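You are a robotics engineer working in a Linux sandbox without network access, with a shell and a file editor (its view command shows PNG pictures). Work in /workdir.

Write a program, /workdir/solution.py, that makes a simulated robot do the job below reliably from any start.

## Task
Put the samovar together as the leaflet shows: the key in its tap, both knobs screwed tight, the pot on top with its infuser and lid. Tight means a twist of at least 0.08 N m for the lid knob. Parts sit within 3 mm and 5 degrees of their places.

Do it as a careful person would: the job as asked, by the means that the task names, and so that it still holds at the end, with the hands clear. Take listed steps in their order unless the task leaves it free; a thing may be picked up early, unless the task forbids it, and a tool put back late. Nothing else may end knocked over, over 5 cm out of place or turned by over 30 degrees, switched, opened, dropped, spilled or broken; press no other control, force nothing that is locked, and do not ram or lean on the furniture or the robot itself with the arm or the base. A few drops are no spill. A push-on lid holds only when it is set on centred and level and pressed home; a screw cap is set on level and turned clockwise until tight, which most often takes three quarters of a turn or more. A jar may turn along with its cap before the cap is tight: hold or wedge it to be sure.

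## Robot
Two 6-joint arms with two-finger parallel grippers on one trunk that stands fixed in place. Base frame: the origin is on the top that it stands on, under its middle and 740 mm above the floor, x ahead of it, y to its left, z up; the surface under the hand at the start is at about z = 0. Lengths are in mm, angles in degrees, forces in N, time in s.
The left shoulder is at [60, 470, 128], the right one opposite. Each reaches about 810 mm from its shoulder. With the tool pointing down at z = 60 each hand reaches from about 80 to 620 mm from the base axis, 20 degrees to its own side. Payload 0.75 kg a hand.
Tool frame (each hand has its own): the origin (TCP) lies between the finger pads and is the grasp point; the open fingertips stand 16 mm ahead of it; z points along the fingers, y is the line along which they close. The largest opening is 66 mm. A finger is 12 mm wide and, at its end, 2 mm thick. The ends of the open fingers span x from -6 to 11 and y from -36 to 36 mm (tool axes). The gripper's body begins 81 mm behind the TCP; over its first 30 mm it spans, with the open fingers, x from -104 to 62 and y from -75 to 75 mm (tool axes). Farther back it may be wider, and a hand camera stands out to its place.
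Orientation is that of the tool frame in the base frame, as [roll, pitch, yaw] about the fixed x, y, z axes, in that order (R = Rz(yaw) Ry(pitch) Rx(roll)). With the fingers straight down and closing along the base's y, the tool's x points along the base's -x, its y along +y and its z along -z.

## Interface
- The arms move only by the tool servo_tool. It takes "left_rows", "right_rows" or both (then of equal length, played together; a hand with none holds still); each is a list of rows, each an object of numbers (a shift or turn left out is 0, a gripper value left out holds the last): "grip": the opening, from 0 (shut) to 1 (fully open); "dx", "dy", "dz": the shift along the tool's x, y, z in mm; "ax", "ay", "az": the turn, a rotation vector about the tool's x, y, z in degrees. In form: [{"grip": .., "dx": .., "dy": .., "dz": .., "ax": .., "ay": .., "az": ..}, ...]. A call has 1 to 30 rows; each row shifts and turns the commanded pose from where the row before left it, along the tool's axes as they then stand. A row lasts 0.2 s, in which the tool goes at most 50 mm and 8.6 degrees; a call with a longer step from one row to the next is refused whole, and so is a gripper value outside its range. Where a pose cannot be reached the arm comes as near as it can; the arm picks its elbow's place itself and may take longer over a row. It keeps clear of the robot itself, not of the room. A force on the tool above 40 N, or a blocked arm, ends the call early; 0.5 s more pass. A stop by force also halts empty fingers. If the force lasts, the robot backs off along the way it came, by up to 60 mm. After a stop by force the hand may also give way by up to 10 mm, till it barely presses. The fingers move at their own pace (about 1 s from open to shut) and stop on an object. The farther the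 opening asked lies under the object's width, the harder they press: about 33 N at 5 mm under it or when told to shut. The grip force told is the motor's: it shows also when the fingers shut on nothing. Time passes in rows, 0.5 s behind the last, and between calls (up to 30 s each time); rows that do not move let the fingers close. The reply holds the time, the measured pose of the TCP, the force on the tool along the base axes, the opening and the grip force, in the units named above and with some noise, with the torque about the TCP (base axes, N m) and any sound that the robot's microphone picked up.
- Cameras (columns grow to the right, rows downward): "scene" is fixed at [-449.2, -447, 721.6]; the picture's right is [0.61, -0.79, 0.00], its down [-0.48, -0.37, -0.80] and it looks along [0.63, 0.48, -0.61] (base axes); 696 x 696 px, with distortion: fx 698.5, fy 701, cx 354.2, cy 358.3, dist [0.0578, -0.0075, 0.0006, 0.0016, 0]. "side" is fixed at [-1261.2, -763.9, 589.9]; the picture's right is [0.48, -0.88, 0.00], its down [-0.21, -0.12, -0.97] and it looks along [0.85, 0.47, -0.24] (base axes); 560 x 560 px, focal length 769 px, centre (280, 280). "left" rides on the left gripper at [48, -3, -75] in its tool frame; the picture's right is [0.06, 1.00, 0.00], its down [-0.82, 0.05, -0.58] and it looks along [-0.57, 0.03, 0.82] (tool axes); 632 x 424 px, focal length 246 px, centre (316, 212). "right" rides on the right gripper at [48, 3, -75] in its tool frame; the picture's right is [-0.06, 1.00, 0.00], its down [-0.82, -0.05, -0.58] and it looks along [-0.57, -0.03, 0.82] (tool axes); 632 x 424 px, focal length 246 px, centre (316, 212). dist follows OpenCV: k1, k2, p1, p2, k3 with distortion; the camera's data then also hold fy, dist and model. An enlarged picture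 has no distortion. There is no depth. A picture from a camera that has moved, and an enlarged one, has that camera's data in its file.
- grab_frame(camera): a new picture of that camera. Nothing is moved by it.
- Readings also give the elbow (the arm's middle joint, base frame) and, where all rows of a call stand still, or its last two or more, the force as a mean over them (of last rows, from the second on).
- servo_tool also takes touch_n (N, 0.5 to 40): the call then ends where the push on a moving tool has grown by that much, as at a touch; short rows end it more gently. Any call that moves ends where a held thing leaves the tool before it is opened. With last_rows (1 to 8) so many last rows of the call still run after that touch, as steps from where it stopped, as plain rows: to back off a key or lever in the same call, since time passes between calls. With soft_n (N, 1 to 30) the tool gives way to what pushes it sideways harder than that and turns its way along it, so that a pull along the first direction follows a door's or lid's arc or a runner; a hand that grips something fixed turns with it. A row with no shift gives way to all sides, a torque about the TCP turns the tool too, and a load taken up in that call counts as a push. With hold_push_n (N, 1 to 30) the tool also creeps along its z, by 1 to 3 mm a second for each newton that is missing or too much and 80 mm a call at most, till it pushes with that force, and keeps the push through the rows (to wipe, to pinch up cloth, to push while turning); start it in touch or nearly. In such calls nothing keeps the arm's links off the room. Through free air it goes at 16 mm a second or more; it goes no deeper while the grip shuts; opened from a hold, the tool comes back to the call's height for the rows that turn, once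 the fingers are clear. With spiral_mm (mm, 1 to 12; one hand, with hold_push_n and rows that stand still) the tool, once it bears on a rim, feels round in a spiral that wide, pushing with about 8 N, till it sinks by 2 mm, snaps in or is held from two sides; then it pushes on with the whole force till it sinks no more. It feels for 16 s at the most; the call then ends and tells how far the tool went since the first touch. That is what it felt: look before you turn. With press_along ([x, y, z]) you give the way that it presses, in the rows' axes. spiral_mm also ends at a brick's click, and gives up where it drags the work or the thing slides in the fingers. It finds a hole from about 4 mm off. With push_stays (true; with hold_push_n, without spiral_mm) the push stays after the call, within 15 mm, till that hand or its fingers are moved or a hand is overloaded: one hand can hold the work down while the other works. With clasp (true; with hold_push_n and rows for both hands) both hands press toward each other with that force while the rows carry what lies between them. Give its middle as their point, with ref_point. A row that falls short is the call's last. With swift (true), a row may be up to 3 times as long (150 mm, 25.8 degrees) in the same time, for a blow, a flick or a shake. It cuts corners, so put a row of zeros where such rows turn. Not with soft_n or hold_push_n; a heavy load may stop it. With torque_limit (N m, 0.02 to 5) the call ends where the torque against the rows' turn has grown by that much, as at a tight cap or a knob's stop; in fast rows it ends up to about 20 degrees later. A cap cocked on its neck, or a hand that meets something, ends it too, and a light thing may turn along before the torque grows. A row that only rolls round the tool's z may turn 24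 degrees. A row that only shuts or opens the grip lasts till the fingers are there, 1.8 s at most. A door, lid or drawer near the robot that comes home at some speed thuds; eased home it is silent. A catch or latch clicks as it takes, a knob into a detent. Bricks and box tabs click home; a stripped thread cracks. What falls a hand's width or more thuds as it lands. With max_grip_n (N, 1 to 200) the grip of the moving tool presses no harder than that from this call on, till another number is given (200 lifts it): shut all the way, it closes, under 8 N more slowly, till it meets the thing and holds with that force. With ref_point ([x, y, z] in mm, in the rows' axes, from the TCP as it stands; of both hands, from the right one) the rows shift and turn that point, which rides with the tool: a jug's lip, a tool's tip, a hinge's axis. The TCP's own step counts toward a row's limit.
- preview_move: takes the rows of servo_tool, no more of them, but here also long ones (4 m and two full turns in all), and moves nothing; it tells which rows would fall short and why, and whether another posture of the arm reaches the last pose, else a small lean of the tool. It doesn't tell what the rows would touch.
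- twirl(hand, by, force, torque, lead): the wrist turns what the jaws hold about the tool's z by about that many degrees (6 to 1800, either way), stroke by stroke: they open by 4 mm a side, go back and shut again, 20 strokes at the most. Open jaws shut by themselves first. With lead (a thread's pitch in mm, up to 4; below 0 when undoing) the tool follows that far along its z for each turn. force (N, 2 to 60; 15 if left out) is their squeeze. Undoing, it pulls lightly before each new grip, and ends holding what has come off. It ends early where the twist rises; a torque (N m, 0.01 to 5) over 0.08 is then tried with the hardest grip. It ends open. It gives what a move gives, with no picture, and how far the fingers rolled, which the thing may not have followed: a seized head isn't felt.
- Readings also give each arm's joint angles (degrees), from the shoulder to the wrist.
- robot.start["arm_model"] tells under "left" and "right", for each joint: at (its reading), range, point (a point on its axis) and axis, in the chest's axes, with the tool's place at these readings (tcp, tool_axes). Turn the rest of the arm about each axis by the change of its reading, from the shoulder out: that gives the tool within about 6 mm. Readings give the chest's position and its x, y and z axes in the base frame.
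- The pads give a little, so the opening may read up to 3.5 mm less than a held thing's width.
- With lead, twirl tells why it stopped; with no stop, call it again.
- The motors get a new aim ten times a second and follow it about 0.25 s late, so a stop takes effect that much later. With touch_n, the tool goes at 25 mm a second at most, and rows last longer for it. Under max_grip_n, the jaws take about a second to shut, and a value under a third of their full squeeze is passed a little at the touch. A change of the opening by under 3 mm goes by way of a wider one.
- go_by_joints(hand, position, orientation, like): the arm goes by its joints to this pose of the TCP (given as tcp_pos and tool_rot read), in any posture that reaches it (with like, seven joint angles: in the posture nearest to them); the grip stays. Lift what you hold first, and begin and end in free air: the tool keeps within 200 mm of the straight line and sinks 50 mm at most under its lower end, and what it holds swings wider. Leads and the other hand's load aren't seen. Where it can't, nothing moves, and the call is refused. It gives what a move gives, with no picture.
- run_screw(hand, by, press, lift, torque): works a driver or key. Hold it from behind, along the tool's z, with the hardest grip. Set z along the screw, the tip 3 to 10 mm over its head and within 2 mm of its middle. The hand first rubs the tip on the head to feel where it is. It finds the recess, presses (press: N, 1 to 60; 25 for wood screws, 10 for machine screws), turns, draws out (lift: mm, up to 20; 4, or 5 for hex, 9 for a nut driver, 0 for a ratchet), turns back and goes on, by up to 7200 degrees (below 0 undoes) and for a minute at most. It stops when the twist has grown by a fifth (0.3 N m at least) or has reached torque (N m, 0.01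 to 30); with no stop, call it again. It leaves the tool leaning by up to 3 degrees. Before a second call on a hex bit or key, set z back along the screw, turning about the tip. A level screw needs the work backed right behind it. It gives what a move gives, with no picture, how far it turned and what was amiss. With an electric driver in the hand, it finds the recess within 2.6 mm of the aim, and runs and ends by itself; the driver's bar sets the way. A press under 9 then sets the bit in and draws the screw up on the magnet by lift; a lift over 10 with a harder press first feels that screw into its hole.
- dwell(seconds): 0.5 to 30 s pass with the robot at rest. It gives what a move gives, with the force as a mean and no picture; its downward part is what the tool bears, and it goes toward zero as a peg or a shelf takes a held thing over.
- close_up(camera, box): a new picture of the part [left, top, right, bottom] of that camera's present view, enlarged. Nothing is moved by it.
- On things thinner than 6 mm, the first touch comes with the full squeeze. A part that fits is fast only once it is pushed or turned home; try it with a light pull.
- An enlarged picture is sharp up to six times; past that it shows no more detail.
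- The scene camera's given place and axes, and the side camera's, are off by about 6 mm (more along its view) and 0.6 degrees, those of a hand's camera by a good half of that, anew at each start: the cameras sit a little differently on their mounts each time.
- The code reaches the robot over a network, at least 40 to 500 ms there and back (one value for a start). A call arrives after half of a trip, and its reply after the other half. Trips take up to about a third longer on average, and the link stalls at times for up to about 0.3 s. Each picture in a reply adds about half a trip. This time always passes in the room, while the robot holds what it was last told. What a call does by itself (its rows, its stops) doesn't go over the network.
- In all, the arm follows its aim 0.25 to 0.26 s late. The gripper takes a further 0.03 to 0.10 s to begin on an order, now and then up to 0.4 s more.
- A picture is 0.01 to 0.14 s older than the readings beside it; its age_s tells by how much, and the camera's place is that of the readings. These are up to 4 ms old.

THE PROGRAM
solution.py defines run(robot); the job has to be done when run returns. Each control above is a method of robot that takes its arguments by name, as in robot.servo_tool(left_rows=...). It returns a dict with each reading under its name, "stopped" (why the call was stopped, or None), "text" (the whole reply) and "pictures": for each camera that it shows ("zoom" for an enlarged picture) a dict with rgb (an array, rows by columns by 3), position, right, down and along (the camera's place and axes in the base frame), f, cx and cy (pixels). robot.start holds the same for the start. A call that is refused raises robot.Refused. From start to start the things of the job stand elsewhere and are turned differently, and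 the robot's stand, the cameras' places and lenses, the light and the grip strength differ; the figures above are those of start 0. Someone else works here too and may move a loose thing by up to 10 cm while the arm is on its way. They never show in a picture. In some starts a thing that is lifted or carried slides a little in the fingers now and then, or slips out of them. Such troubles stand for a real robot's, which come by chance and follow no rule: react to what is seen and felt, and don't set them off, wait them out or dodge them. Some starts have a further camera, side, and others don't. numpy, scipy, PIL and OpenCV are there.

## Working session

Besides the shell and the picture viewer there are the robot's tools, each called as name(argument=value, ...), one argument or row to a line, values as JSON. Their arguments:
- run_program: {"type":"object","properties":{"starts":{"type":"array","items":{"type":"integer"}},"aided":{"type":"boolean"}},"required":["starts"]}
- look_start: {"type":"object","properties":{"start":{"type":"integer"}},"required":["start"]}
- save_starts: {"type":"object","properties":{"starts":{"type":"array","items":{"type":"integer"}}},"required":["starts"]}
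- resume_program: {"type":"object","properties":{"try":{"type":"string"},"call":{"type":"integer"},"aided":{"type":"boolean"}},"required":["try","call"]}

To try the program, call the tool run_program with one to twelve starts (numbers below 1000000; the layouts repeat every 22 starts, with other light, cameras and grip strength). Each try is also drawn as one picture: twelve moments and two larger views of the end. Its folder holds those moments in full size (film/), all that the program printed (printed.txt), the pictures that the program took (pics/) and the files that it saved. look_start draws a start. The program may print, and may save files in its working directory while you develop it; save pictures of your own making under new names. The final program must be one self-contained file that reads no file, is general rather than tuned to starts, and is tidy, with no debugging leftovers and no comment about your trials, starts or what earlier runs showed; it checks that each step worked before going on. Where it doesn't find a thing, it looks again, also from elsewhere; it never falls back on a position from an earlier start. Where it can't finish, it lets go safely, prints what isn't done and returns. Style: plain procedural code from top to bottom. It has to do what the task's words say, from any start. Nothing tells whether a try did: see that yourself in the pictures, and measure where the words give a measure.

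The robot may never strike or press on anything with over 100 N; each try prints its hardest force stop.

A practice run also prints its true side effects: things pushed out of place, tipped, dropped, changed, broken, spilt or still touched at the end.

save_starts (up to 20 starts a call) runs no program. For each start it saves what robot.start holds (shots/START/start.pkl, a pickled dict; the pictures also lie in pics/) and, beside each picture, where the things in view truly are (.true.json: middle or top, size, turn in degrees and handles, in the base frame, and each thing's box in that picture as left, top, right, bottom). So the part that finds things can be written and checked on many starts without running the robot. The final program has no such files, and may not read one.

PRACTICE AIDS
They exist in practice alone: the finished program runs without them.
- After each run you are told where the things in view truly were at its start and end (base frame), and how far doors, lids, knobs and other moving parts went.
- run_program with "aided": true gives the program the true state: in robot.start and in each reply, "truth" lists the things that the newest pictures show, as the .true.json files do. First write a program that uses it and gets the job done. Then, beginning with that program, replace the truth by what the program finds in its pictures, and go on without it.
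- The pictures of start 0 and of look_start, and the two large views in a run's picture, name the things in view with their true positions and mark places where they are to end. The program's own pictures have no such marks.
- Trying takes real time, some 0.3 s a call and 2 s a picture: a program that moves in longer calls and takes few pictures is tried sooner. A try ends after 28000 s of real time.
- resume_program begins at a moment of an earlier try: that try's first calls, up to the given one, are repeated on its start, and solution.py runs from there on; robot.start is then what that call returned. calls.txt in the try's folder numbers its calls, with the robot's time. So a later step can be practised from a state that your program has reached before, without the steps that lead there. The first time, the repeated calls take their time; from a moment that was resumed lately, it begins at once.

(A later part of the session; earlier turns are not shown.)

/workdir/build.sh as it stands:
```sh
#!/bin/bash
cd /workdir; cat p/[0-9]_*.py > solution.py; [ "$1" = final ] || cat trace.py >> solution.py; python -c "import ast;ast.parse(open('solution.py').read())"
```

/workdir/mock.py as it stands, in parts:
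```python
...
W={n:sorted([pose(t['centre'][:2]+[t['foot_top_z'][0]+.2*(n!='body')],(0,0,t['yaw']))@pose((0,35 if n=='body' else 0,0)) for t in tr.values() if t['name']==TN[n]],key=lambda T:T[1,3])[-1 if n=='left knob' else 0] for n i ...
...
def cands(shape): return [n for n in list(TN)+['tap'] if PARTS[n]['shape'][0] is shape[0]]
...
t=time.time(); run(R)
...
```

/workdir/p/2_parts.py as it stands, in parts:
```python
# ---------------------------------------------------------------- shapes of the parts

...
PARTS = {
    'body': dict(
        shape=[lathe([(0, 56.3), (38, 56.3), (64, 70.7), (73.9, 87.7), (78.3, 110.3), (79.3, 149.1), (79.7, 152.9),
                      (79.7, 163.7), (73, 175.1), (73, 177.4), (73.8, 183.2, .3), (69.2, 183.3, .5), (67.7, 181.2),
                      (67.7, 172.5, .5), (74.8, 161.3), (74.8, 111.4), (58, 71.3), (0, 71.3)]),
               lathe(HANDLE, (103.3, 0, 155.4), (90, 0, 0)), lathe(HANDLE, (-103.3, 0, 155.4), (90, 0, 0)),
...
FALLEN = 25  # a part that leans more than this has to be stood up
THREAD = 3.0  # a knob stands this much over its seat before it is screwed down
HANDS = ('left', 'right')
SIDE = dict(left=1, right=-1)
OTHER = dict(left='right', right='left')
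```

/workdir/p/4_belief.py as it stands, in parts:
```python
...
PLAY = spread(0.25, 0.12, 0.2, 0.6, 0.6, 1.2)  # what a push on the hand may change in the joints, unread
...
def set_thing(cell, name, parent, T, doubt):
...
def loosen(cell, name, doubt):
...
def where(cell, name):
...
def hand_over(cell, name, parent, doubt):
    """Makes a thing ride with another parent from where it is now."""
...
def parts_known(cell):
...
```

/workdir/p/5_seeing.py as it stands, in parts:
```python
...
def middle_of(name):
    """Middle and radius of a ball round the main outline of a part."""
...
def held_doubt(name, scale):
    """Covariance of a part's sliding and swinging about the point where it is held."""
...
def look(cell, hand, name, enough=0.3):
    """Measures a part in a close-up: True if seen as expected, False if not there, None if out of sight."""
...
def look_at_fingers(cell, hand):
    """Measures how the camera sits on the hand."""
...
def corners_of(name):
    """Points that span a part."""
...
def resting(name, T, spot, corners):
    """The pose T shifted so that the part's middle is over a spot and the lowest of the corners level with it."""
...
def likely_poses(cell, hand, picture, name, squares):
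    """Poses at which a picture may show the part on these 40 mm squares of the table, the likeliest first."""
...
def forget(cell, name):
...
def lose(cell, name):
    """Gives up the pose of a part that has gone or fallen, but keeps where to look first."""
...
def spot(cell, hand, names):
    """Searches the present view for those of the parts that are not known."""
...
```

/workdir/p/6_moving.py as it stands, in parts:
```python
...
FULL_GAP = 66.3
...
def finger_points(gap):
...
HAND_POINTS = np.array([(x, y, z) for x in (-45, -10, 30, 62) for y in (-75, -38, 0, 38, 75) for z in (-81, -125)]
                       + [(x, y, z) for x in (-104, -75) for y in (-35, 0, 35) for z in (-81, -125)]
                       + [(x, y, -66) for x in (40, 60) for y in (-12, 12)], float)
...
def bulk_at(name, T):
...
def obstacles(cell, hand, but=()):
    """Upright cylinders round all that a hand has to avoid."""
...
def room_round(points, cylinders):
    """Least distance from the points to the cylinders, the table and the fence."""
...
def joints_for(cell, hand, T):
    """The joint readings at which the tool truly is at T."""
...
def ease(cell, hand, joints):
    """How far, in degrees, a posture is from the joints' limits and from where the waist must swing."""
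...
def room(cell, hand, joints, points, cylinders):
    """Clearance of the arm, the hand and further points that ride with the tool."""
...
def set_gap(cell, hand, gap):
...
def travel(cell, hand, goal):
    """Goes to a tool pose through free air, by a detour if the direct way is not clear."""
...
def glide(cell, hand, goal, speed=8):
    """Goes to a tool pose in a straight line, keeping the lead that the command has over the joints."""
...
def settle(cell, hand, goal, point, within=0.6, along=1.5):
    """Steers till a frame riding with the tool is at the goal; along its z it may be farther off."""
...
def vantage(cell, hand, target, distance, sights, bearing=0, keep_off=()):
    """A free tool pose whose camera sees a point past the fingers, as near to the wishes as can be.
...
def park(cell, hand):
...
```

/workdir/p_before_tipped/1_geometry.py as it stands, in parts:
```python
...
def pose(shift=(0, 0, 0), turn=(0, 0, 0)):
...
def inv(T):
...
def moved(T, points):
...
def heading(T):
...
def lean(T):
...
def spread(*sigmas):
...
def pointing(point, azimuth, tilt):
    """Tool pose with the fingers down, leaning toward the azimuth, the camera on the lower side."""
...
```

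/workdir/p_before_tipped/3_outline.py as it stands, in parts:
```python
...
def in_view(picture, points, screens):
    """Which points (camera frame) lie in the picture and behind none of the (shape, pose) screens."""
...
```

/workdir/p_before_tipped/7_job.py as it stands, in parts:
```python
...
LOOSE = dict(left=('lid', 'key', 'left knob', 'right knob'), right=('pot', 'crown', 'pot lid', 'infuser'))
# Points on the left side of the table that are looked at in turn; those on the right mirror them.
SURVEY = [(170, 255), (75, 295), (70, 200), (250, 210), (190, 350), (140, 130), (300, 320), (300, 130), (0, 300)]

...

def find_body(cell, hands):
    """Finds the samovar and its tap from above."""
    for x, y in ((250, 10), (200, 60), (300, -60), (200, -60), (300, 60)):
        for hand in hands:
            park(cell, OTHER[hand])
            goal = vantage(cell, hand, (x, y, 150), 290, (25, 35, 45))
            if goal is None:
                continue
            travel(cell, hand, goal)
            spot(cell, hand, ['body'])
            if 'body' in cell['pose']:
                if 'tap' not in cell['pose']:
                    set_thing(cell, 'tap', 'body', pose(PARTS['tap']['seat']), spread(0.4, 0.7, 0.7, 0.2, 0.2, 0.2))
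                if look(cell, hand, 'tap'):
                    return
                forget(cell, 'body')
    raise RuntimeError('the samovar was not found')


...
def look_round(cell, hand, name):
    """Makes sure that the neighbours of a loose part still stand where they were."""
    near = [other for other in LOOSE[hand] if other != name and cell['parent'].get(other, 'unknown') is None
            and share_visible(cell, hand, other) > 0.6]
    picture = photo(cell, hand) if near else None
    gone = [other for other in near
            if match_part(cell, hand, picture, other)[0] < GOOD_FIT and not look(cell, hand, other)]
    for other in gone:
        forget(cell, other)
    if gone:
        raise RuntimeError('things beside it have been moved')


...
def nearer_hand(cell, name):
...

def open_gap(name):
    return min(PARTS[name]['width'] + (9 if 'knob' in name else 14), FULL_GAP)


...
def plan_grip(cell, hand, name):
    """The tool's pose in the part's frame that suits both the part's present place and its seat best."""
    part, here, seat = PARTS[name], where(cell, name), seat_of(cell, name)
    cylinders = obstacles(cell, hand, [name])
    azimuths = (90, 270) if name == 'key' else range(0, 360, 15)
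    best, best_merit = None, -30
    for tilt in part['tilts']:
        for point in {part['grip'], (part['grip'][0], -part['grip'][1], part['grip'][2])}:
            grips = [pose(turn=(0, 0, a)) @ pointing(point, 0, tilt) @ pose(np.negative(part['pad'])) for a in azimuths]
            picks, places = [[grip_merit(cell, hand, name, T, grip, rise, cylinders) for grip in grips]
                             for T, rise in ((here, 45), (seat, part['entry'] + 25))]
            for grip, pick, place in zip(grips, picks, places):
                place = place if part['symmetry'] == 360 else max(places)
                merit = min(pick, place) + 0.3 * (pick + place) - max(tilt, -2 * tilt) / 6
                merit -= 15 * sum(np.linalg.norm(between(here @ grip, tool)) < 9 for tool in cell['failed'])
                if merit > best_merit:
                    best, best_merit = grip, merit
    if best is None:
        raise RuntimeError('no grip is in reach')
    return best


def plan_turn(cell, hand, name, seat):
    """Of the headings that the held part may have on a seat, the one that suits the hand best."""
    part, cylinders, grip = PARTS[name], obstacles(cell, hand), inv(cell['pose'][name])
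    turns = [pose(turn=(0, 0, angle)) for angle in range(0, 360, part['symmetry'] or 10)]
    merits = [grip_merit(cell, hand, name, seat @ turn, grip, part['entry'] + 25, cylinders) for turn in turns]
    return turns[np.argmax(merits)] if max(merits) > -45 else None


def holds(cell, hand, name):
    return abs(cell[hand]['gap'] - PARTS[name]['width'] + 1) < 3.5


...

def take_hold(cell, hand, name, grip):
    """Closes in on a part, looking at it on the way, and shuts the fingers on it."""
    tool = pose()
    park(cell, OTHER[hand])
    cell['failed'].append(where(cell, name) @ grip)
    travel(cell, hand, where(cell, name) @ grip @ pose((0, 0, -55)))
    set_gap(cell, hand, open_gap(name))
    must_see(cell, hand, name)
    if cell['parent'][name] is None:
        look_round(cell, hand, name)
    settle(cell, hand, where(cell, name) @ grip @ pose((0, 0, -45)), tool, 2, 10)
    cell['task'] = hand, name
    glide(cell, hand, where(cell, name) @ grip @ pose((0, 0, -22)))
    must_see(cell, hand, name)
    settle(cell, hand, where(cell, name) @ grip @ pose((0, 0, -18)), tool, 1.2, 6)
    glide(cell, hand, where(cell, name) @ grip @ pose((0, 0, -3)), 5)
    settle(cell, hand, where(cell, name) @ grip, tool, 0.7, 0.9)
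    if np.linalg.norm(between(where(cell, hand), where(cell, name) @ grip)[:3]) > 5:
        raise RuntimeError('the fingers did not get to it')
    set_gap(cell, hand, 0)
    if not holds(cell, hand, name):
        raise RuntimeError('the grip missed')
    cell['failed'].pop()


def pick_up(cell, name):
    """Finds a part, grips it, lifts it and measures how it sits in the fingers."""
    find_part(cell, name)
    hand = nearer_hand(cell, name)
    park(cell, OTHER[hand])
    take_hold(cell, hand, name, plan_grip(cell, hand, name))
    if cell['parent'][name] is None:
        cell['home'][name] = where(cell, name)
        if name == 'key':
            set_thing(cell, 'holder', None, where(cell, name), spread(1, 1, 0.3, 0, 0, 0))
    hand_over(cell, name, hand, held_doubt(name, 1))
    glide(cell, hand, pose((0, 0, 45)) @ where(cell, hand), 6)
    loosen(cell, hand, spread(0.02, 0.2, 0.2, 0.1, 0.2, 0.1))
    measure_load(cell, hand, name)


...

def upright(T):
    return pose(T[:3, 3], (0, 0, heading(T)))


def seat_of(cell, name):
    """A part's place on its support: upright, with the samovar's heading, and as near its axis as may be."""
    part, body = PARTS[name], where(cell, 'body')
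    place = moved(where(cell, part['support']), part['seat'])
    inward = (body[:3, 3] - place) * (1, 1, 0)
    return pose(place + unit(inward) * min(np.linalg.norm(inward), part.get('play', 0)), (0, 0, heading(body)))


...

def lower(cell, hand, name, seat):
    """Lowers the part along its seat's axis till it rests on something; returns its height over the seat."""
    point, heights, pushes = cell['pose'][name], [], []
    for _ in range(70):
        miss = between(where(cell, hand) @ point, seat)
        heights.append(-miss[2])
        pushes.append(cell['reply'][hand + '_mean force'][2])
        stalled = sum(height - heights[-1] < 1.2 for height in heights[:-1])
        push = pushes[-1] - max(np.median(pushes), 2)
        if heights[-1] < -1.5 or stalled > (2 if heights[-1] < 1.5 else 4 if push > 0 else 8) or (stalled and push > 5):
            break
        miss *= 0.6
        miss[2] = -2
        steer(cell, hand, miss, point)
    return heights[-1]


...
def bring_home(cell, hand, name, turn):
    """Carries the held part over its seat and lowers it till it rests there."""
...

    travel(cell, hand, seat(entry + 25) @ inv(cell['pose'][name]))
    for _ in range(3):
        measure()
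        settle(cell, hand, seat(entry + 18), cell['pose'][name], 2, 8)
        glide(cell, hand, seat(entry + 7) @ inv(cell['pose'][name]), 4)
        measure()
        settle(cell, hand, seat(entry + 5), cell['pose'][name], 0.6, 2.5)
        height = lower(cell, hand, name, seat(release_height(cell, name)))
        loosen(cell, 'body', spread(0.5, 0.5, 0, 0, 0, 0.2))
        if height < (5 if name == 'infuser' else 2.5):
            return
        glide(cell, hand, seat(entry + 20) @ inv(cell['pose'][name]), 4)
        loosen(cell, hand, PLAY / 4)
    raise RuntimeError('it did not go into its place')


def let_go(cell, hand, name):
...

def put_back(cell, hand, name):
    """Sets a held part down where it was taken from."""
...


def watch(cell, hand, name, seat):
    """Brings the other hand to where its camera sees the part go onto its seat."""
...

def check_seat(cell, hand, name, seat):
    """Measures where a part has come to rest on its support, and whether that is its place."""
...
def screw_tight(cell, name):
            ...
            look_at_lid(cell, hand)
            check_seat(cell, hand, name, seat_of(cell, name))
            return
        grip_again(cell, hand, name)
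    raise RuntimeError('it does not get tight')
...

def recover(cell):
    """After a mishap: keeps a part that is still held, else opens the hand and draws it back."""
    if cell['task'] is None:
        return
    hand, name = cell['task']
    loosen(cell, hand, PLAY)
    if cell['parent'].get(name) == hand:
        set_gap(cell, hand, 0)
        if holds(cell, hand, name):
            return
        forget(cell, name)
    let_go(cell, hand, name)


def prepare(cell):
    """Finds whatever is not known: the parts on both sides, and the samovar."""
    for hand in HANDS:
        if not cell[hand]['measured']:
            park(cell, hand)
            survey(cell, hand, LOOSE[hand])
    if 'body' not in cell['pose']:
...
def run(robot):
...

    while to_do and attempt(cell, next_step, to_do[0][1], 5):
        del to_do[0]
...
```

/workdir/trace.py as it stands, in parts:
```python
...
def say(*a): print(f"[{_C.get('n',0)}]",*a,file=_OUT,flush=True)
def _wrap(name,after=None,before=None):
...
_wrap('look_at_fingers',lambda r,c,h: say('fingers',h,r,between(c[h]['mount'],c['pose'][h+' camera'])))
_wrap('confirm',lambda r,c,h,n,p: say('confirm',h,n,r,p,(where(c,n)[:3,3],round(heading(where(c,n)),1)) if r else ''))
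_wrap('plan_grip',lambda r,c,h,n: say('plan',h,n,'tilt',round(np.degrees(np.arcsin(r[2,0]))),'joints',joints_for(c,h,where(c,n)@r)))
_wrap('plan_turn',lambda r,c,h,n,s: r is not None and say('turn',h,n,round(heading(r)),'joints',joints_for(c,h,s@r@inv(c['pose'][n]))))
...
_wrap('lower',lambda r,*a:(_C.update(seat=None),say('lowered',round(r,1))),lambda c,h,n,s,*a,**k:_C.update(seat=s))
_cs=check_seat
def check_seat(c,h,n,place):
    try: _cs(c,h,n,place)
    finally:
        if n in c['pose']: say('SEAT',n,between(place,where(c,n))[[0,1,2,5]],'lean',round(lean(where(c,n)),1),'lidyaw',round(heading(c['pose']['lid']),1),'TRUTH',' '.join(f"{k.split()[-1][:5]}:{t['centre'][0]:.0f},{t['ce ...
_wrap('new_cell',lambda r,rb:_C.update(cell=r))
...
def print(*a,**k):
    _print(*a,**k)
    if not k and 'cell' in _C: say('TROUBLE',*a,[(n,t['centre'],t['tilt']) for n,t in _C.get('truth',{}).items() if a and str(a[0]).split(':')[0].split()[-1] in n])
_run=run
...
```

```bash
cd /workdir; cat > /tmp/edit.py <<'EOF'
import re
s=open('p/7_job.py').read()
def rep(a,b,count=1):
    global s
    assert a in s, a
    s=s.replace(a,b) if count==0 else s.replace(a,b,count)
def between(a,b,new):
    global s
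    i=s.index(a); j=s.index(b,i)
    s=s[:i]+new+s[j:]

between("SURVEY = [","def find_body",'''SURVEY = [(170, 255), (75, 295), (70, 200), (250, 210), (190, 350), (140, 130), (300, 320), (300, 130), (0, 300),
          (120, 20), (10, 140), (400, 170), (400, 320), (390, 20)]


def survey(cell, hand, names):
    """Looks at place after place on the hand's side till these parts are found, first where they were lost."""
    hints = [place for name, place in cell['lost'].items() if name in names and name not in cell['pose']]
    for x, y in hints + [(x, y * SIDE[hand]) for x, y in SURVEY]:
        if all(name in cell['pose'] for name in names) and cell[hand]['measured']:
            return
        park(cell, OTHER[hand])
        goal = vantage(cell, hand, (x, y, 0), 250, (10, 0, 20, -10, 30))
        if goal is not None:
            travel(cell, hand, goal)
            cell[hand]['measured'] = cell[hand]['measured'] or look_at_fingers(cell, hand)
            spot(cell, hand, names)


def find_part(cell, name):
    """Searches the side of the table where a part belongs or was lost and, if need be, the other one."""
    own = 'left' if name in LOOSE['left'] else 'right'
    first = own if name not in cell['lost'] or cell['lost'][name][1] * SIDE[own] > 0 else OTHER[own]
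    survey(cell, first, LOOSE[own])
    survey(cell, OTHER[first], [name])
    if name not in cell['pose']:
        raise RuntimeError('it was not found')


''')
rep('''    for other in gone:
        forget(cell, other)''','''    for other in gone:
        lose(cell, other)''')

between("def open_gap(name):","def plan_turn",'''def width_at(name, grip):
    """How wide a part is between the fingers at a grip: the tool's pose in the part's frame."""
    height = moved(grip, PARTS[name]['pad'])[2]
    return min(PARTS[name]['pinches'], key=lambda pinch: abs(pinch[0][2] - height))[1]


def open_gap(name, width):
    return min(width + (9 if 'knob' in name else 14), FULL_GAP)


def grip_merit(cell, hand, name, T, grip, rise, cylinders):
    """How well a grip suits a part at T, going straight up and backing off: clear of things, easy for the joints."""
    fingers, own, merit = finger_points(open_gap(name, width_at(name, grip))), np.array(bulk_at(name, T)), np.inf
    for tool in (T @ grip, pose((0, 0, rise)) @ T @ grip, T @ grip @ pose((0, 0, -55))):
        joints = joints_for(cell, hand, tool)
        margin = ease(cell, hand, joints)
        if margin < 0:
            return -np.inf
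        off_table = moved(inv(tool), np.maximum(moved(tool, fingers), (-np.inf, -np.inf, 20)))
        space = min(room(cell, hand, joints, off_table, cylinders), room_round(moved(tool, HAND_POINTS), own))
        merit = min(merit, min(margin, 25) / 2.5 + min(space, 18) - 10 * max(4 - space, 0)
                    - abs(joints[3]) / 12 - abs(joints[5]) / 60)
    return merit


def grips_round(name, point, tilt):
    """The grips with one tilt all round a part's axis; a rim can be pinched on either side of the hand."""
    azimuths = (90, 270) if name == 'key' else range(0, 360, 15)
    return [[pose(turn=(0, 0, a)) @ pointing(p, 0, tilt) @ pose(np.negative(PARTS[name]['pad'])) for a in azimuths]
            for p in {point, (point[0], -point[1], point[2])}]


def times_failed(cell, tool):
    return sum(np.linalg.norm(between(tool, other)) < 9 for other in cell['failed'])


def plan_grip(cell, hand, name):
    """The grip that suits both the part's present place and its seat best, if there is any."""
    part, here, seat = PARTS[name], where(cell, name), seat_of(cell, name)
    cylinders = obstacles(cell, hand, [name])
    best, best_merit = None, -30
    for tilt in part['tilts']:
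        for grips in grips_round(name, part['grip'], tilt):
            picks, places = [[grip_merit(cell, hand, name, T, grip, rise, cylinders) for grip in grips]
                             for T, rise in ((here, 45), (seat, part['entry'] + 25))]
            for grip, pick, place in zip(grips, picks, places):
                place = max(place if part['symmetry'] == 360 else max(places), -20 if pick > 0 else -np.inf)
                merit = min(pick, place) + 0.3 * (pick + place) - max(tilt, -2 * tilt) / 6
                merit -= 15 * times_failed(cell, here @ grip)
                if merit > best_merit:
                    best, best_merit = grip, merit
    return best


def plan_pinch(cell, hand, name):
    """The grip on a fallen part from which the hand can bring it nearest to upright, if there is any."""
    here, cylinders = where(cell, name), obstacles(cell, hand, [name])
    floor = moved(here, corners_of(name))[:, 2].min()
    best, best_merit = None, -np.inf
    for point, width, tilts in PARTS[name]['pinches']:
        for tilt in {*tilts, *np.negative(tilts)}:
            for grip in sum(grips_round(name, point, tilt), []):
                tool = here @ grip
                if tool[2, 2] > -0.5 or abs(tool[2, 1]) > (0.2 if width > 10 else 0.4):
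                    continue
                back = max(floor + 1.5 - moved(tool, finger_points(width))[:, 2].min(), 0) / -tool[2, 2]
                grip = grip @ pose((0, 0, -back))
                merit = grip_merit(cell, hand, name, here, grip, 45, cylinders) if back < 6 else -np.inf
                if merit > -8:
                    merit -= max(abs(tilt), 40) * 1.2 + back + 15 * times_failed(cell, here @ grip)
                    if merit > best_merit:
                        best, best_merit = grip, merit
    return best


''')
between("def holds(","def take_hold",'''def holds(cell, hand):
    return abs(cell[hand]['gap'] - cell['width'] + 1) < 3.5


def must_see(cell, hand, name):
    """Measures a part again, and gives up the place of a loose one if it has gone."""
    if look(cell, hand, name) is False:
        if cell['parent'][name] is None:
            lose(cell, name)
        raise RuntimeError('it is no longer where it was')


''')
rep('''    tool = pose()
    park(cell, OTHER[hand])''','''    tool, cell['width'] = pose(), width_at(name, grip)
    park(cell, OTHER[hand])''')
rep("set_gap(cell, hand, open_gap(name))","set_gap(cell, hand, open_gap(name, cell['width']))",0)
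between("def pick_up(","# ------------","""def choose_grip(cell, name):
    \"\"\"The hand and the grip for a part: the nearer hand if it can get at it.\"\"\"
    plan = plan_pinch if lean(where(cell, name)) > FALLEN else plan_grip
    for hand in (nearer_hand(cell, name), OTHER[nearer_hand(cell, name)]):
        park(cell, OTHER[hand])
        grip = plan(cell, hand, name)
        if grip is not None:
            return hand, grip
    raise RuntimeError('no grip is in reach')


def pick_up(cell, name):
    \"\"\"Finds a part, grips it, lifts it and measures how it sits in the fingers.\"\"\"
    find_part(cell, name)
    hand, grip = choose_grip(cell, name)
    take_hold(cell, hand, name, grip)
    here = where(cell, name)
    if cell['parent'][name] is None:
        floor = moved(here, corners_of(name))[:, 2].min()
        cell['emptied'].append((PARTS[name]['size'], (*moved(here, middle_of(name)[0])[:2], floor)))
        if name == 'key' and lean(here) < FALLEN:
            set_thing(cell, 'holder', None, here, spread(1, 1, 0.3, 0, 0, 0))
    hand_over(cell, name, hand, held_doubt(name, 1))
    glide(cell, hand, pose((0, 0, 45)) @ where(cell, hand), 6)
    loosen(cell, hand, spread(0.02, 0.2, 0.2, 0.1, 0.2, 0.1))
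    if not measure_load(cell, hand, name):
        raise RuntimeError('it is not seen in the hand')


def measure_load(cell, hand, name):
    \"\"\"Measures the part in the hand, allowing more and more for its having slid; False if it is not seen.\"\"\"
    for scale in (0.3, 2, 4):
        loosen(cell, name, held_doubt(name, scale))
        if holds(cell, hand) and look(cell, hand, name):
            return True
    return False


""")
rep("holds(cell, hand, name)","holds(cell, hand)",0)
between("def upright(T)","def seat_of","")
rep('''def lower(cell, hand, name, seat):
    """Lowers the part along its seat's axis till it rests on something; returns its height over the seat."""
    point, heights, pushes = cell['pose'][name], [], []''','''def lower(cell, hand, point, seat):
    """Lowers a frame of the load along a seat's axis till the load rests; returns its height over the seat."""
    heights, pushes = [], []''')
rep('''        measure_load(cell, hand, name)
        seen =''','''        if not measure_load(cell, hand, name):
            raise RuntimeError('it is not seen in the hand')
        seen =''')
rep("height = lower(cell, hand, name, seat(","height = lower(cell, hand, cell['pose'][name], seat(")
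between("def put_back(","def watch(",'''def ways_down(cell, name, tilt):
    """Poses for the held part with this tilt between the fingers: where parts as large have been, or in its holder."""
    part, corners = PARTS[name], corners_of(name)
    turns = [pose(turn=(0, 0, a)) @ pose(turn=tilt * cell['pose'][name][1, :3]) for a in range(0, 360, 15)]
    if name == 'key' and tilt == 0 and 'holder' in cell['pose']:
        return [pose(where(cell, 'holder')[:3, 3]) @ turn for turn in turns]
    if abs(tilt) > part['rights'] and min(abs(abs(tilt) - np.abs(part['lies']))) > 12:
        return []
    return [resting(name, turn, spot, corners) for size, spot in cell['emptied'] if size >= part['size']
            for turn in turns]


def plan_rest(cell, hand, name):
    """A free pose on the table for the held part, as near to upright as can be and easy to grip again."""
    grip, corners = inv(cell['pose'][name]), corners_of(name)[::5]
    for tilt in sorted(range(-175, 181, 5), key=abs):
        cylinders = obstacles(cell, hand, ['holder'] * (name == 'key' and tilt == 0))
        best, best_merit = None, -8
        for T in ways_down(cell, name, tilt):
            if (T @ grip)[2, 2] < -0.4 and room_round(moved(T, corners) + (0, 0, 20), cylinders) > 10:
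                merit = grip_merit(cell, hand, name, T, grip, 45, cylinders)
                if abs(tilt) > max(PARTS[name]['rights'], FALLEN):
                    again = pointing(moved(T, PARTS[name]['grip']), np.degrees(np.arctan2(*-T[1::-1, 2])), 35)
                    merit = min(merit, grip_merit(cell, hand, name, T, inv(T) @ again, 45, cylinders))
                if merit > best_merit:
                    best, best_merit = T, merit
        if best is not None:
            return best
    raise RuntimeError('there is no place to put it down')


def set_down(cell, hand, name):
    """Puts the held part on the table, to be found and gripped anew."""
    park(cell, OTHER[hand])
    rest = plan_rest(cell, hand, name)
    level = inv(rest) @ pose(rest[:3, 3])
    travel(cell, hand, pose((0, 0, 40)) @ rest @ inv(cell['pose'][name]))
    measure_load(cell, hand, name)
    if name == 'key' and lean(rest) < FALLEN and look(cell, hand, 'holder'):
        rest[:3, 3] = where(cell, 'holder')[:3, 3]
    settle(cell, hand, pose(rest[:3, 3] + (0, 0, 28)), cell['pose'][name] @ level, 0.8, 5)
    lower(cell, hand, cell['pose'][name] @ level, pose(rest[:3, 3] - (0, 0, 4)))
    lose(cell, name)
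    let_go(cell, hand, name)


''')
between("def check_seat(","# -----------",'''def is_seated(cell, hand, name, rise):
    """Measures where a part has come to rest on its support, and tells whether that is this far over its seat."""
    part = PARTS[name]
    place = inv(where(cell, part['support'])) @ pose((0, 0, rise)) @ seat_of(cell, name)
    place = pose(place[:3, 3], (0, 0, heading(place) if part['symmetry'] else 0))
    set_thing(cell, name, part['support'], place, spread(2, 2, 2, 2, 2, 3 if part['symmetry'] else 0.01))
    loosen(cell, hand, PLAY / 4)
    for eye in (hand, OTHER[hand]):
        look(cell, eye, part['support'], 0.4)
    if not any([look(cell, eye, name) for eye in (hand, OTHER[hand])]):
        loosen(cell, name, spread(3, 3, 6, 8, 8, 8 if part['symmetry'] else 0))
        if not any([look(cell, eye, name) for eye in (hand, OTHER[hand])]):
            return None
    off = between(place, cell['pose'][name])
    return bool(np.linalg.norm(off[:3]) < 3 and np.linalg.norm(off[3:]) < 4.5)


def look_again(cell, name, rise):
    """Checks from another side a part that was left on its support; one that is not seen there is lost."""
    hand = nearer_hand(cell, name)
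    goal = vantage(cell, hand, moved(seat_of(cell, name), (0, 0, 20)), 190, (45, 35, 55, 25))
    if goal is not None:
        travel(cell, hand, goal)
    seated = is_seated(cell, hand, name, rise)
    if seated is None:
        lose(cell, name)
    return seated


def get_in_hand(cell, name):
    """Grips a part, setting it down and gripping anew till the grip suits its seat. Returns the hand and the turn."""
    for _ in range(5):
        if cell['parent'].get(name) not in HANDS:
            pick_up(cell, name)
        hand = cell['parent'][name]
        turn = plan_turn(cell, hand, name, seat_of(cell, name))
        if turn is not None:
            return hand, turn
        set_down(cell, hand, name)
    raise RuntimeError('no grip suits its place')


def fit_part(cell, name):
    """Takes a part from where it is to its seat."""
    rise = THREAD * ('knob' in name)
    if cell['parent'].get(name) == PARTS[name]['support'] and look_again(cell, name, rise):
        return
    hand, turn = get_in_hand(cell, name)
    watch(cell, hand, name, seat_of(cell, name) @ turn)
    bring_home(cell, hand, name, turn)
    hand_over(cell, name, PARTS[name]['support'], np.zeros((6, 6)))
    let_go(cell, hand, name)
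    if not is_seated(cell, hand, name, rise):
        raise RuntimeError('it is not seen to sit right')


''')
rep('''            check_seat(cell, hand, name, seat_of(cell, name))
            return
''','''            if not is_seated(cell, hand, name, 0):
                raise RuntimeError('it is not seen to sit right')
            return
''')
rep("        take_hold(cell, hand, name, plan_grip(cell, hand, name))\n        point","        hand, grip = choose_grip(cell, name)\n        take_hold(cell, hand, name, grip)\n        point")
between("def recover(cell)","def prepare",'''def recover(cell):
    """After a mishap: keeps a part that is still seen in the hand, else lets go and draws the hand back."""
    if cell['task'] is None:
        return
    hand, name = cell['task']
    loosen(cell, hand, PLAY)
    if cell['parent'].get(name) == hand:
        set_gap(cell, hand, 0)
        if holds(cell, hand):
            if not measure_load(cell, hand, name):
                set_down(cell, hand, name)
            return
        if 'body' in cell['pose'] and np.hypot(*between(seat_of(cell, name), where(cell, name))[:2]) < 30:
            hand_over(cell, name, PARTS[name]['support'], np.zeros((6, 6)))
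        else:
            lose(cell, name)
    let_go(cell, hand, name)


''')
rep("put_back(cell, hand, name)","set_down(cell, hand, name)")
rep("to_do[0][1], 5)","to_do[0][1], 6)")
open('p/7_job.py','w').write(s)

s=open('p/2_parts.py').read()
s=re.sub(r" width=[\d.]+,","",s)
open('p/2_parts.py','w').write(s)

s=open('trace.py').read()
rep("say('confirm',h,n,r,p,(where(c,n)[:3,3],round(heading(where(c,n)),1)) if r else '')","say('confirm',h,n,r,p[:3,3],round(lean(p)),(where(c,n)[:3,3],round(heading(where(c,n)),1),'lean',round(lean(where(c,n)),1),_tr(n)) if r else '')")
rep("_wrap('plan_grip',lambda r,c,h,n: say('plan',h,n,'tilt',round(np.degrees(np.arcsin(r[2,0]))),'joints',joints_for(c,h,where(c,n)@r)))",
"""def _tr(n): return [(t['centre'],t['tilt']) for k,t in _C.get('truth',{}).items() if n.split()[-1] in k and (n!='lid' or k=='samovar lid')]
def _plan(r,c,h,n): say('plan',h,n,None) if r is None else say('plan',h,n,'tilt',round(np.degrees(np.arctan2(r[2,0],-r[2,2]))),'tool',round(180-lean(where(c,n)@r)),'joints',joints_for(c,h,where(c,n)@r))
_wrap('plan_grip',_plan); _wrap('plan_pinch',_plan)
_wrap('plan_rest',lambda r,c,h,n: say('REST',h,n,r[:3,3],'lean',round(lean(r)),'joints',joints_for(c,h,r@inv(c['pose'][n]))))""")
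rep("_cs=check_seat\ndef check_seat(c,h,n,place):\n    try: _cs(c,h,n,place)","_cs=is_seated\ndef is_seated(c,h,n,rise):\n    try: return _cs(c,h,n,rise)")
rep("between(place,where(c,n))[[0,1,2,5]]","between(seat_of(c,n),where(c,n))[[0,1,2,5]]")
rep("if a and str(a[0]).split(':')[0].split()[-1] in n","if a and (str(a[0]).split(':')[0].split() or ['?'])[-1] in n")
open('trace.py','w').write(s)
EOF
python /tmp/edit.py && ./build.sh && grep -n "width" p/2_parts.py; cat mock.py; cat drop_stat.py
```

```text
55:# pinches: (point, width, tilts) of the grips for a fallen part.
"""logic-only mock: perfect arm, fits from ground truth. usage: mock.py start [event:call_or_name ...]"""
import os,sys,pickle,glob,json,time
os.environ['OPENBLAS_NUM_THREADS']='1'
os.makedirs('/tmp/mock',exist_ok=True); os.chdir('/tmp/mock')
exec(compile(open('/workdir/solution.py').read(),'solution.py','exec'))
TN={'pot':'flowered samovar pot','pot lid':'china pot lid','crown':'samovar crown','infuser':'tea infuser','left knob':'lid knob','right knob':'lid knob','lid':'samovar lid','key':'tap key','body':'brass samovar'}
S=int(sys.argv[1]); EV=[a.split(':') for a in sys.argv[2:]]
st=pickle.load(open(f'/workdir/shots/{S}/start.pkl','rb')); tr={}
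for f in glob.glob(f'/workdir/shots/{S}/pics/*.true.json'):
    for t in json.load(open(f))['things']: tr[(t['name'],tuple(t['centre']))]=t
W={n:sorted([pose(t['centre'][:2]+[t['foot_top_z'][0]+.2*(n!='body')],(0,0,t['yaw']))@pose((0,35 if n=='body' else 0,0)) for t in tr.values() if t['name']==TN[n]],key=lambda T:T[1,3])[-1 if n=='left knob' else 0] for n in TN}
def tw(n): return W['body']@pose(PARTS['tap']['seat']) if n=='tap' else W[n]
def seats(n):
    return [pose(moved(tw(PARTS[n]['support']),PARTS[m]['seat'])) for m in (['left knob','right knob'] if 'knob' in n else [n])]
class Mock:
    class Refused(Exception): pass
    def __init__(s):
        s.start=st; s.cmd={h:read_tool(st,h) for h in HANDS}; s.T=dict(s.cmd); s.gap=dict(left=66.2,right=66.2); s.held={}; s.t=0; s.turn={}; s.q={}; s.n=0; s.pics=0
        s.mount={h:inv(s.T[h])@read_camera(st['pictures'][h]) for h in HANDS}
    def reply(s,stopped=None,f=0,tq=0.04,still=True):
        r=dict(stopped=stopped,text='',pictures={})
        for h in HANDS:
            r[h+'_tcp_pos']=s.T[h][:3,3].tolist(); r[h+'_tool_rot']=Rotation.from_matrix(s.T[h][:3,:3]).as_euler('xyz',degrees=True).tolist()
            r[h+'_finger_gap']=s.gap[h]; r[h+'_gripper_force']=0; r[h+'_ft_force']=[0,0,f]; r[h+'_wrist_torque']=[0,0,tq]
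            if still and not stopped: r[h+'_mean force']=[0,0,f]
        return r
    def pic(s,h):
        C=s.T[h]@s.mount[h]; s.pics+=1; s.cam=C
        return dict(st['pictures'][h],position=C[:3,3],right=C[:3,0],down=C[:3,1],along=C[:3,2],C=C)
    def grab_frame(s,camera): return dict(s.reply(),pictures={camera:s.pic(camera)})
    def close_up(s,camera,box):
        assert 0<=box[0]<box[2]<=632 and 0<=box[1]<box[3]<=424,box
        return dict(stopped=None,text='',pictures={'zoom':s.pic(camera)})
    def dwell(s,seconds): return s.reply()
    def servo_tool(s,**a):
        h='left' if 'left_rows' in a else 'right'; rows=a[h+'_rows']; assert 1<=len(rows)<=30; f=0; tq=.04; s.t+=.6; s.n+=1
        for k,row in enumerate(rows):
            d=np.array([row.get(c,0) for c in ('dx','dy','dz','ax','ay','az')]); s.t+=.2
            if np.linalg.norm(d[:3])>50 or np.linalg.norm(d[3:])>(24 if abs(d[:5]).max()<1e-9 else 8.6): raise s.Refused(f'step {d}')
            s.cmd[h]=twisted(s.cmd[h],d); A=_C['cell'][h]; qc=arm_joints(A,s.cmd[h]); s.q[h]=np.clip(s.q.get(h,qc),qc-SLACK/2,qc+SLACK/2); s.T[h]=arm_frames(A,s.q[h])[-1]
            if 'grip' in row:
                g=row['grip']*66.3; s.t+=.6
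                if h in s.held and g>s.gap[h]:
                    n=s.held.pop(h)[0]
                    if lean(W[n])<12 and W[n][2,3]<20: W[n]=pose((*W[n][:2,3],W[n][2,3] if n=='key' else 4.2),(0,0,heading(W[n])))
                    if n=='infuser' and W[n][2,3]>200: W[n][2,3]=seats(n)[0][2,3]
                if g<5 and h not in s.held:
                    for n in TN:
                        if n!='body':
                            p=moved(inv(W[n]),moved(s.T[h],PARTS[n]['pad'])); gp=PARTS[n]['grip']
                            if np.hypot(np.hypot(*p[:2])-abs(gp[1]),p[2]-gp[2])<(5 if lean(W[n])<20 else 30): s.held[h]=(n,inv(s.T[h])@W[n],W[n].copy())
                s.gap[h]=PARTS[s.held[h][0]]['width']-1 if h in s.held else g
            if h in s.held:
                n,G,W0=s.held[h]; P=s.T[h]@G
                on=[Q for Q in seats(n) if np.linalg.norm(P[:2,3]-Q[:2,3])<3]
                if 'knob' in n and on and P[2,3]<on[0][2,3]+5 and abs(d[5])>.5:
                    s.turn[n]=s.turn.get(n,0)+d[5]; tq=.04+max(0,s.turn[n]-1440)*.02
                    if 'torque_limit' in a and tq>.11: s.turn[n]-=4; W['lid']=W['lid']@pose(turn=(0,0,-1)); return s.reply('the torque grew by the amount asked')
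                if on:
                    low=on[0][2,3]+(3*('knob' in n)+11*(n=='infuser'))*max(0,1-s.turn.get(n,0)/1440)
                    if P[2,3]<low or s.turn.get(n): f=(low-P[2,3])*2; up=pose((0,0,low-P[2,3])); P=up@P; s.T[h]=up@s.T[h]
                W[n]=P
                for e in EV:
                    if e[1]==n and P[2,3]>W0[2,3]+70 and e[0] in('drop','side','flip','lose','slide'):
                        EV.remove(e)
                        if e[0]=='slide': s.held[h]=(n,pose((1,0,2),(0,5,0))@G,W0); break
                        del s.held[h]; s.gap[h]=0; r=PARTS[n]['size']
                        W[n]={'drop':pose((W0[0,3]+20,W0[1,3]-10*SIDE[h],4.2),(0,0,heading(W0)+30)),'lose':pose((0,0,-700)),
                              'side':pose((W0[0,3]+20,W0[1,3]-10*SIDE[h],4.2+r),(0,0,40))@pose(turn=(0,90,0)),'flip':pose((W0[0,3]+20,W0[1,3],44),(0,180,0))}[e[0]]
                        return s.reply('the held thing left the tool')
            for e in EV:
                if e[0]=='move' and np.linalg.norm(s.T[h][:3,3]-W[e[1]][:3,3])<(260 if e[1]=='body' else 130) and (e[1]!='body' or h in s.held):
                    EV.remove(e); M=pose((float(e[2]),float(e[3]),0))
                    for n in TN:
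                        if n==e[1] or (e[1]=='body' and W[n][2,3]>60 and n not in [x[0] for x in s.held.values()]): W[n]=M@W[n]
        return s.reply(None,f,tq,abs(d).max()<1e-6)
R=Mock()
def cands(shape): return [n for n in list(TN)+['tap'] if PARTS[n]['shape'][0] is shape[0]]
def fit(picture,shape,T,doubt,screens,search=None):
    if 'lines' in shape[0]: return np.zeros(6),doubt*.1,.9
    best=None
    for n in cands(shape):
        X=inv(picture['C'])@tw(n); sym=PARTS[n]['symmetry']
        k=np.arange(0,360,sym or 2); t=min((between(T,X@pose(turn=(0,0,a))) for a in k),key=lambda t:np.linalg.norm(t[3:]))
        if not sym: t[5]=0
        if best is None or np.linalg.norm(t[:3])<np.linalg.norm(best[:3]): best=t
    if np.linalg.norm(best[:3])>12 or np.linalg.norm(best[3:])>15: return np.zeros(6),doubt,.1
    Rm=np.linalg.inv(spread(.1,.1,.1,.1,.1,.1 if sym else 1e3)); left=np.linalg.inv(np.linalg.inv(doubt)+Rm)
    return left@Rm@best,left,.7
def likely_places(cell,hand,picture,name,floor):
    out=[]
    for n in cands(PARTS[name]['shape']):
        p=moved(inv(picture['C']),W[n][:3,3])
        if lean(W[n])<10 and W[n][2,3]<20 and in_view(picture,p[None],())[0] and np.linalg.norm(p)<250+3*PARTS[name]['size'] and all(np.linalg.norm(where(cell,o)[:3,3]-W[n][:3,3])>15 for o in parts_known(cell)): out.append(np.r_[W[n][:2,3],floor])
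    return out
def likely_headings(cell,hand,picture,name,search): return [heading(W[name])]
def rest_on_floor(*a): pass
if os.path.exists('/workdir/mock_extra.py'): exec(open('/workdir/mock_extra.py').read())
t=time.time(); run(R)
print('calls',R.n,'pics',R.pics,'sim',round(R.t),'cpu',round(time.time()-t),{n:(W[n][:3,3].round().tolist(),round(heading(W[n]))) for n in W},R.turn,R.held.keys(),EV)

# ---- development only: where do dropped parts end?
_TN={'pot':'flowered samovar pot','pot lid':'china pot lid','crown':'samovar crown','infuser':'tea infuser','left knob':'lid knob','right knob':'lid knob','lid':'samovar lid','key':'tap key'}
def _nominal(cell,n): return where(cell,'body') if n=='body' else _nominal(cell,PARTS[n]['support'])@pose(PARTS[n]['seat'])
_SH=[]
def _keep(cell,hand,pic,tag,r=None):
    import copy
    _SH.append(dict(tag=tag,hand=hand,pic=dict(pic,rgb=cv2.imencode('.jpg',pic['rgb'],[1,97,cv2.IMWRITE_JPEG_SAMPLING_FACTOR,cv2.IMWRITE_JPEG_SAMPLING_FACTOR_444])[1]),cell=copy.deepcopy({k:v for k,v in cell.items() if k not in('robot','reply')}),truth=dict(_C['truth'])))
def _run(robot):
    cell=new_cell(robot); rng=np.random.default_rng(int(abs(robot.start['left_tcp_pos'][0]*10+robot.start['right_tcp_pos'][1]*1000)))
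    prepare(cell); dropped=[]
    for name,p in (('key',1),('lid',.3),('left knob',1),('right knob',1),('crown',.6),('pot',.8),('infuser',1),('pot lid',1)):
        try:
            if rng.uniform()>p and PARTS[name]['support'] in cell['pose']:
                fit_part(cell,name); continue
            pick_up(cell,name); hand=cell['parent'][name]; seat=_nominal(cell,name); turn=plan_turn(cell,hand,name,seat)
            real=drive; got=[]
            globals()['drive']=lambda c,h,ps,**k: got.extend(ps)
            try: travel(cell,hand,pose((0,0,PARTS[name]['entry']+25))@seat@turn@inv(cell['pose'][name]))
            finally: globals()['drive']=real
            k=int(rng.uniform(0,len(got)-2))+1; drive(cell,hand,got[:k]+[got[k-1]]); at=where(cell,name)[:3,3]
            set_gap(cell,hand,open_gap(name)); heard=[l for l in cell['reply']['text'].split('\n') if 'heard' in l]; forget(cell,name); cell['task']=None
            r=robot.dwell(seconds=4); heard+=[l for l in r['text'].split('\n') if 'heard' in l]
            glide(cell,hand,where(cell,hand)@pose((0,0,-30))); dropped.append(name)
            say('DROP',name,k,len(got),at,heard); _C.setdefault('drops',[]).append((name,k,len(got),at.round().tolist(),heard))
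        except (RuntimeError,robot.Refused) as e: say('TROUBLE',name,e); attempt(cell,lambda c,n:None,name,1)
    for hand in HANDS:
        park(cell,OTHER[hand])
        for x,y in SURVEY:
            goal=vantage(cell,hand,(x,y*SIDE[hand],0),250,(10,0,20,-10,30))
            if goal is not None:
                try: travel(cell,hand,goal)
                except RuntimeError: continue
                pic=photo(cell,hand); _keep(cell,hand,pic,'whole')
                view=inv(where(cell,hand+' camera'))
                for n,t in list(_C['truth'].items()):
                    c=moved(view,t['centre'])
                    if t['name'] in [_TN[d] for d in dropped] and t['tilt']>15 and np.linalg.norm(c)<300 and in_view(pic,c[None],screens_for(cell,hand,None))[0]:
                        _keep(cell,hand,photo(cell,hand,c,max(max(t['size'])/2+15,55)),n)
        park(cell,hand)
    robot.grab_frame(camera='scene')
    _pk.dump(dict(shots=_SH,drops=_C.get('drops'),truth=_C['truth']),open('drops.pkl','wb'))
```

```bash
cd /workdir; python - <<'EOF'
s=open('p/7_job.py').read()
a="place = max(place if part['symmetry'] == 360 else max(places), -20 if pick > 0 else -np.inf)"
assert a in s
s=s.replace(a,"place = place if part['symmetry'] == 360 else max(places)")
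open('p/7_job.py','w').write(s)
s=open('mock.py').read()
i=s.index('def likely_places'); j=s.index('def likely_headings')
s=s[:i]+'''def likely_poses(cell,hand,picture,name,squares):
    out=[]
    for n in cands(PARTS[name]['shape']):
        p=moved(inv(picture['C']),W[n][:3,3]) if 'C' in picture else None
        if p is None: return []
        if (lean(W[n])<10 or name in cell['lost']) and -5<W[n][2,3]<70 and in_view(picture,p[None],())[0] and np.linalg.norm(p)<250+3*PARTS[name]['size'] and all(np.linalg.norm(where(cell,o)[:3,3]-W[n][:3,3])>15 for o in parts_known(cell) if o!='holder'): out.append(W[n].copy() if lean(W[n])>10 else pose(W[n][:3,3]))
    return out
'''+s[j:]
s=s.replace("""                    if lean(W[n])<12 and W[n][2,3]<20: W[n]=pose((*W[n][:2,3],W[n][2,3] if n=='key' else 4.2),(0,0,heading(W[n])))
""","""                    if moved(W[n],corners_of(n))[:,2].min()<20:
                        l=lean(W[n]); m=moved(W[n],middle_of(n)[0]); az=np.degrees(np.arctan2(W[n][1,2],W[n][0,2]))+90
                        if l<max(PARTS[n]['rights'],5)+2: W[n]=pose((*W[n][:2,3],8.2 if n=='key' else 4.2),(0,0,heading(W[n])))
                        else: W[n]=resting(n,pose(turn=(0,0,az))@pose(turn=(min(np.abs(PARTS[n]['lies']),key=lambda x:abs(x-l)),0,0)),(*m[:2],4.2),corners_of(n))
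""")
s=s.replace("s.gap[h]=PARTS[s.held[h][0]]['width']-1 if h in s.held else g","s.gap[h]=width_at(s.held[h][0],inv(s.held[h][1]))-1 if h in s.held else g")
s=s.replace("<(5 if lean(W[n])<20 else 30)","<(5 if lean(W[n])<20 else 45)")
s=s.replace("""'side':pose((W0[0,3]+20,W0[1,3]-10*SIDE[h],4.2+r),(0,0,40))@pose(turn=(0,90,0)),'flip':pose((W0[0,3]+20,W0[1,3],44),(0,180,0))}[e[0]]""",
"""'side':resting(n,pose(turn=(0,0,float(e[3])))@pose(turn=(float(e[2]),0,0)),(*([float(x) for x in e[4:6]] or (W0[0,3]+30*(n=='key'),W0[1,3]-40*(n=='key'))),4.2),corners_of(n)) if e[0]=='side' else 0}[e[0]]""")
s=s.replace("""                W[n]=P
""","""                low=moved(P,corners_of(n))[:,2].min()
                if low<4.2: up=pose((0,0,4.2-low)); P=up@P; s.T[h]=up@s.T[h]; f=(4.2-low)*2
                W[n]=P
""")
open('mock.py','w').write(s)
EOF
./build.sh; (time python mock.py 0) 2>&1 | tail -8; for e in "side:key:99:40" "side:pot:66:100" "side:left knob:84:200" "side:right knob:180:0" "side:crown:180:0" "side:infuser:83:300" "side:pot lid:134:20"; do echo "== $e"; python mock.py 0 "$e" 2>&1 | tail -5 | cut -c1-330; grep -E "REST|plan " /tmp/mock/trace.txt | grep "$(echo $e | cut -d: -f2)"; done
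```

```text
  File "solution.py", line 588, in shape_of
TypeError: can't multiply sequence by non-int of type 'numpy.bool'

calls 3 pics 4 sim 9 cpu 0 {'pot': ([253.0, -244.0, 4.0], -86), 'pot lid': ([183.0, -315.0, 4.0], -86), 'crown': ([93.0, -288.0, 4.0], -86), 'infuser': ([142.0, -191.0, 4.0], -86), 'left knob': ([82.0, 330.0, 4.0], -86), 'right knob': ([85.0, 275.0, 4.0], -86), 'lid': ([220.0, 279.0, 4.0], -86), 'key': ([74.0, 215.0, 8.0], -86), 'body': ([243.0, 15.0, 0.0], -90)} {} dict_keys([]) []

real	0m1.294s
user	0m0.982s
sys	0m0.101s
== side:key:99:40
  File "solution.py", line 626, in match_part
  File "solution.py", line 588, in shape_of
TypeError: can't multiply sequence by non-int of type 'numpy.bool'

calls 3 pics 4 sim 9 cpu 0 {'pot': ([253.0, -244.0, 4.0], -86), 'pot lid': ([183.0, -315.0, 4.0], -86), 'crown': ([93.0, -288.0, 4.0], -86), 'infuser': ([142.0, -191.0, 4.0], -86), 'left knob': ([82.0, 330.0, 4.0], -86), 'right knob': ([85.0, 275.0, 4.0], -86), 'lid': ([220.0, 279.0, 4.0], -86), 'key': ([74.0, 215.0, 8.0], -86),
== side:pot:66:100
  File "solution.py", line 626, in match_part
  File "solution.py", line 588, in shape_of
TypeError: can't multiply sequence by non-int of type 'numpy.bool'

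calls 3 pics 4 sim 9 cpu 1 {'pot': ([253.0, -244.0, 4.0], -86), 'pot lid': ([183.0, -315.0, 4.0], -86), 'crown': ([93.0, -288.0, 4.0], -86), 'infuser': ([142.0, -191.0, 4.0], -86), 'left knob': ([82.0, 330.0, 4.0], -86), 'right knob': ([85.0, 275.0, 4.0], -86), 'lid': ([220.0, 279.0, 4.0], -86), 'key': ([74.0, 215.0, 8.0], -86),
== side:left knob:84:200
  File "solution.py", line 626, in match_part
  File "solution.py", line 588, in shape_of
TypeError: can't multiply sequence by non-int of type 'numpy.bool'

calls 3 pics 4 sim 9 cpu 0 {'pot': ([253.0, -244.0, 4.0], -86), 'pot lid': ([183.0, -315.0, 4.0], -86), 'crown': ([93.0, -288.0, 4.0], -86), 'infuser': ([142.0, -191.0, 4.0], -86), 'left knob': ([82.0, 330.0, 4.0], -86), 'right knob': ([85.0, 275.0, 4.0], -86), 'lid': ([220.0, 279.0, 4.0], -86), 'key': ([74.0, 215.0, 8.0], -86),
== side:right knob:180:0
  File "solution.py", line 626, in match_part
  File "solution.py", line 588, in shape_of
TypeError: can't multiply sequence by non-int of type 'numpy.bool'

calls 3 pics 4 sim 9 cpu 0 {'pot': ([253.0, -244.0, 4.0], -86), 'pot lid': ([183.0, -315.0, 4.0], -86), 'crown': ([93.0, -288.0, 4.0], -86), 'infuser': ([142.0, -191.0, 4.0], -86), 'left knob': ([82.0, 330.0, 4.0], -86), 'right knob': ([85.0, 275.0, 4.0], -86), 'lid': ([220.0, 279.0, 4.0], -86), 'key': ([74.0, 215.0, 8.0], -86),
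== side:crown:180:0
  File "solution.py", line 626, in match_part
  File "solution.py", line 588, in shape_of
TypeError: can't multiply sequence by non-int of type 'numpy.bool'

calls 3 pics 4 sim 9 cpu 0 {'pot': ([253.0, -244.0, 4.0], -86), 'pot lid': ([183.0, -315.0, 4.0], -86), 'crown': ([93.0, -288.0, 4.0], -86), 'infuser': ([142.0, -191.0, 4.0], -86), 'left knob': ([82.0, 330.0, 4.0], -86), 'right knob': ([85.0, 275.0, 4.0], -86), 'lid': ([220.0, 279.0, 4.0], -86), 'key': ([74.0, 215.0, 8.0], -86),
== side:infuser:83:300
  File "solution.py", line 626, in match_part
  File "solution.py", line 588, in shape_of
TypeError: can't multiply sequence by non-int of type 'numpy.bool'

calls 3 pics 4 sim 9 cpu 0 {'pot': ([253.0, -244.0, 4.0], -86), 'pot lid': ([183.0, -315.0, 4.0], -86), 'crown': ([93.0, -288.0, 4.0], -86), 'infuser': ([142.0, -191.0, 4.0], -86), 'left knob': ([82.0, 330.0, 4.0], -86), 'right knob': ([85.0, 275.0, 4.0], -86), 'lid': ([220.0, 279.0, 4.0], -86), 'key': ([74.0, 215.0, 8.0], -86),
== side:pot lid:134:20
  File "solution.py", line 626, in match_part
  File "solution.py", line 588, in shape_of
TypeError: can't multiply sequence by non-int of type 'numpy.bool'

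calls 3 pics 4 sim 9 cpu 0 {'pot': ([253.0, -244.0, 4.0], -86), 'pot lid': ([183.0, -315.0, 4.0], -86), 'crown': ([93.0, -288.0, 4.0], -86), 'infuser': ([142.0, -191.0, 4.0], -86), 'left knob': ([82.0, 330.0, 4.0], -86), 'right knob': ([85.0, 275.0, 4.0], -86), 'lid': ([220.0, 279.0, 4.0], -86), 'key': ([74.0, 215.0, 8.0], -86),
```

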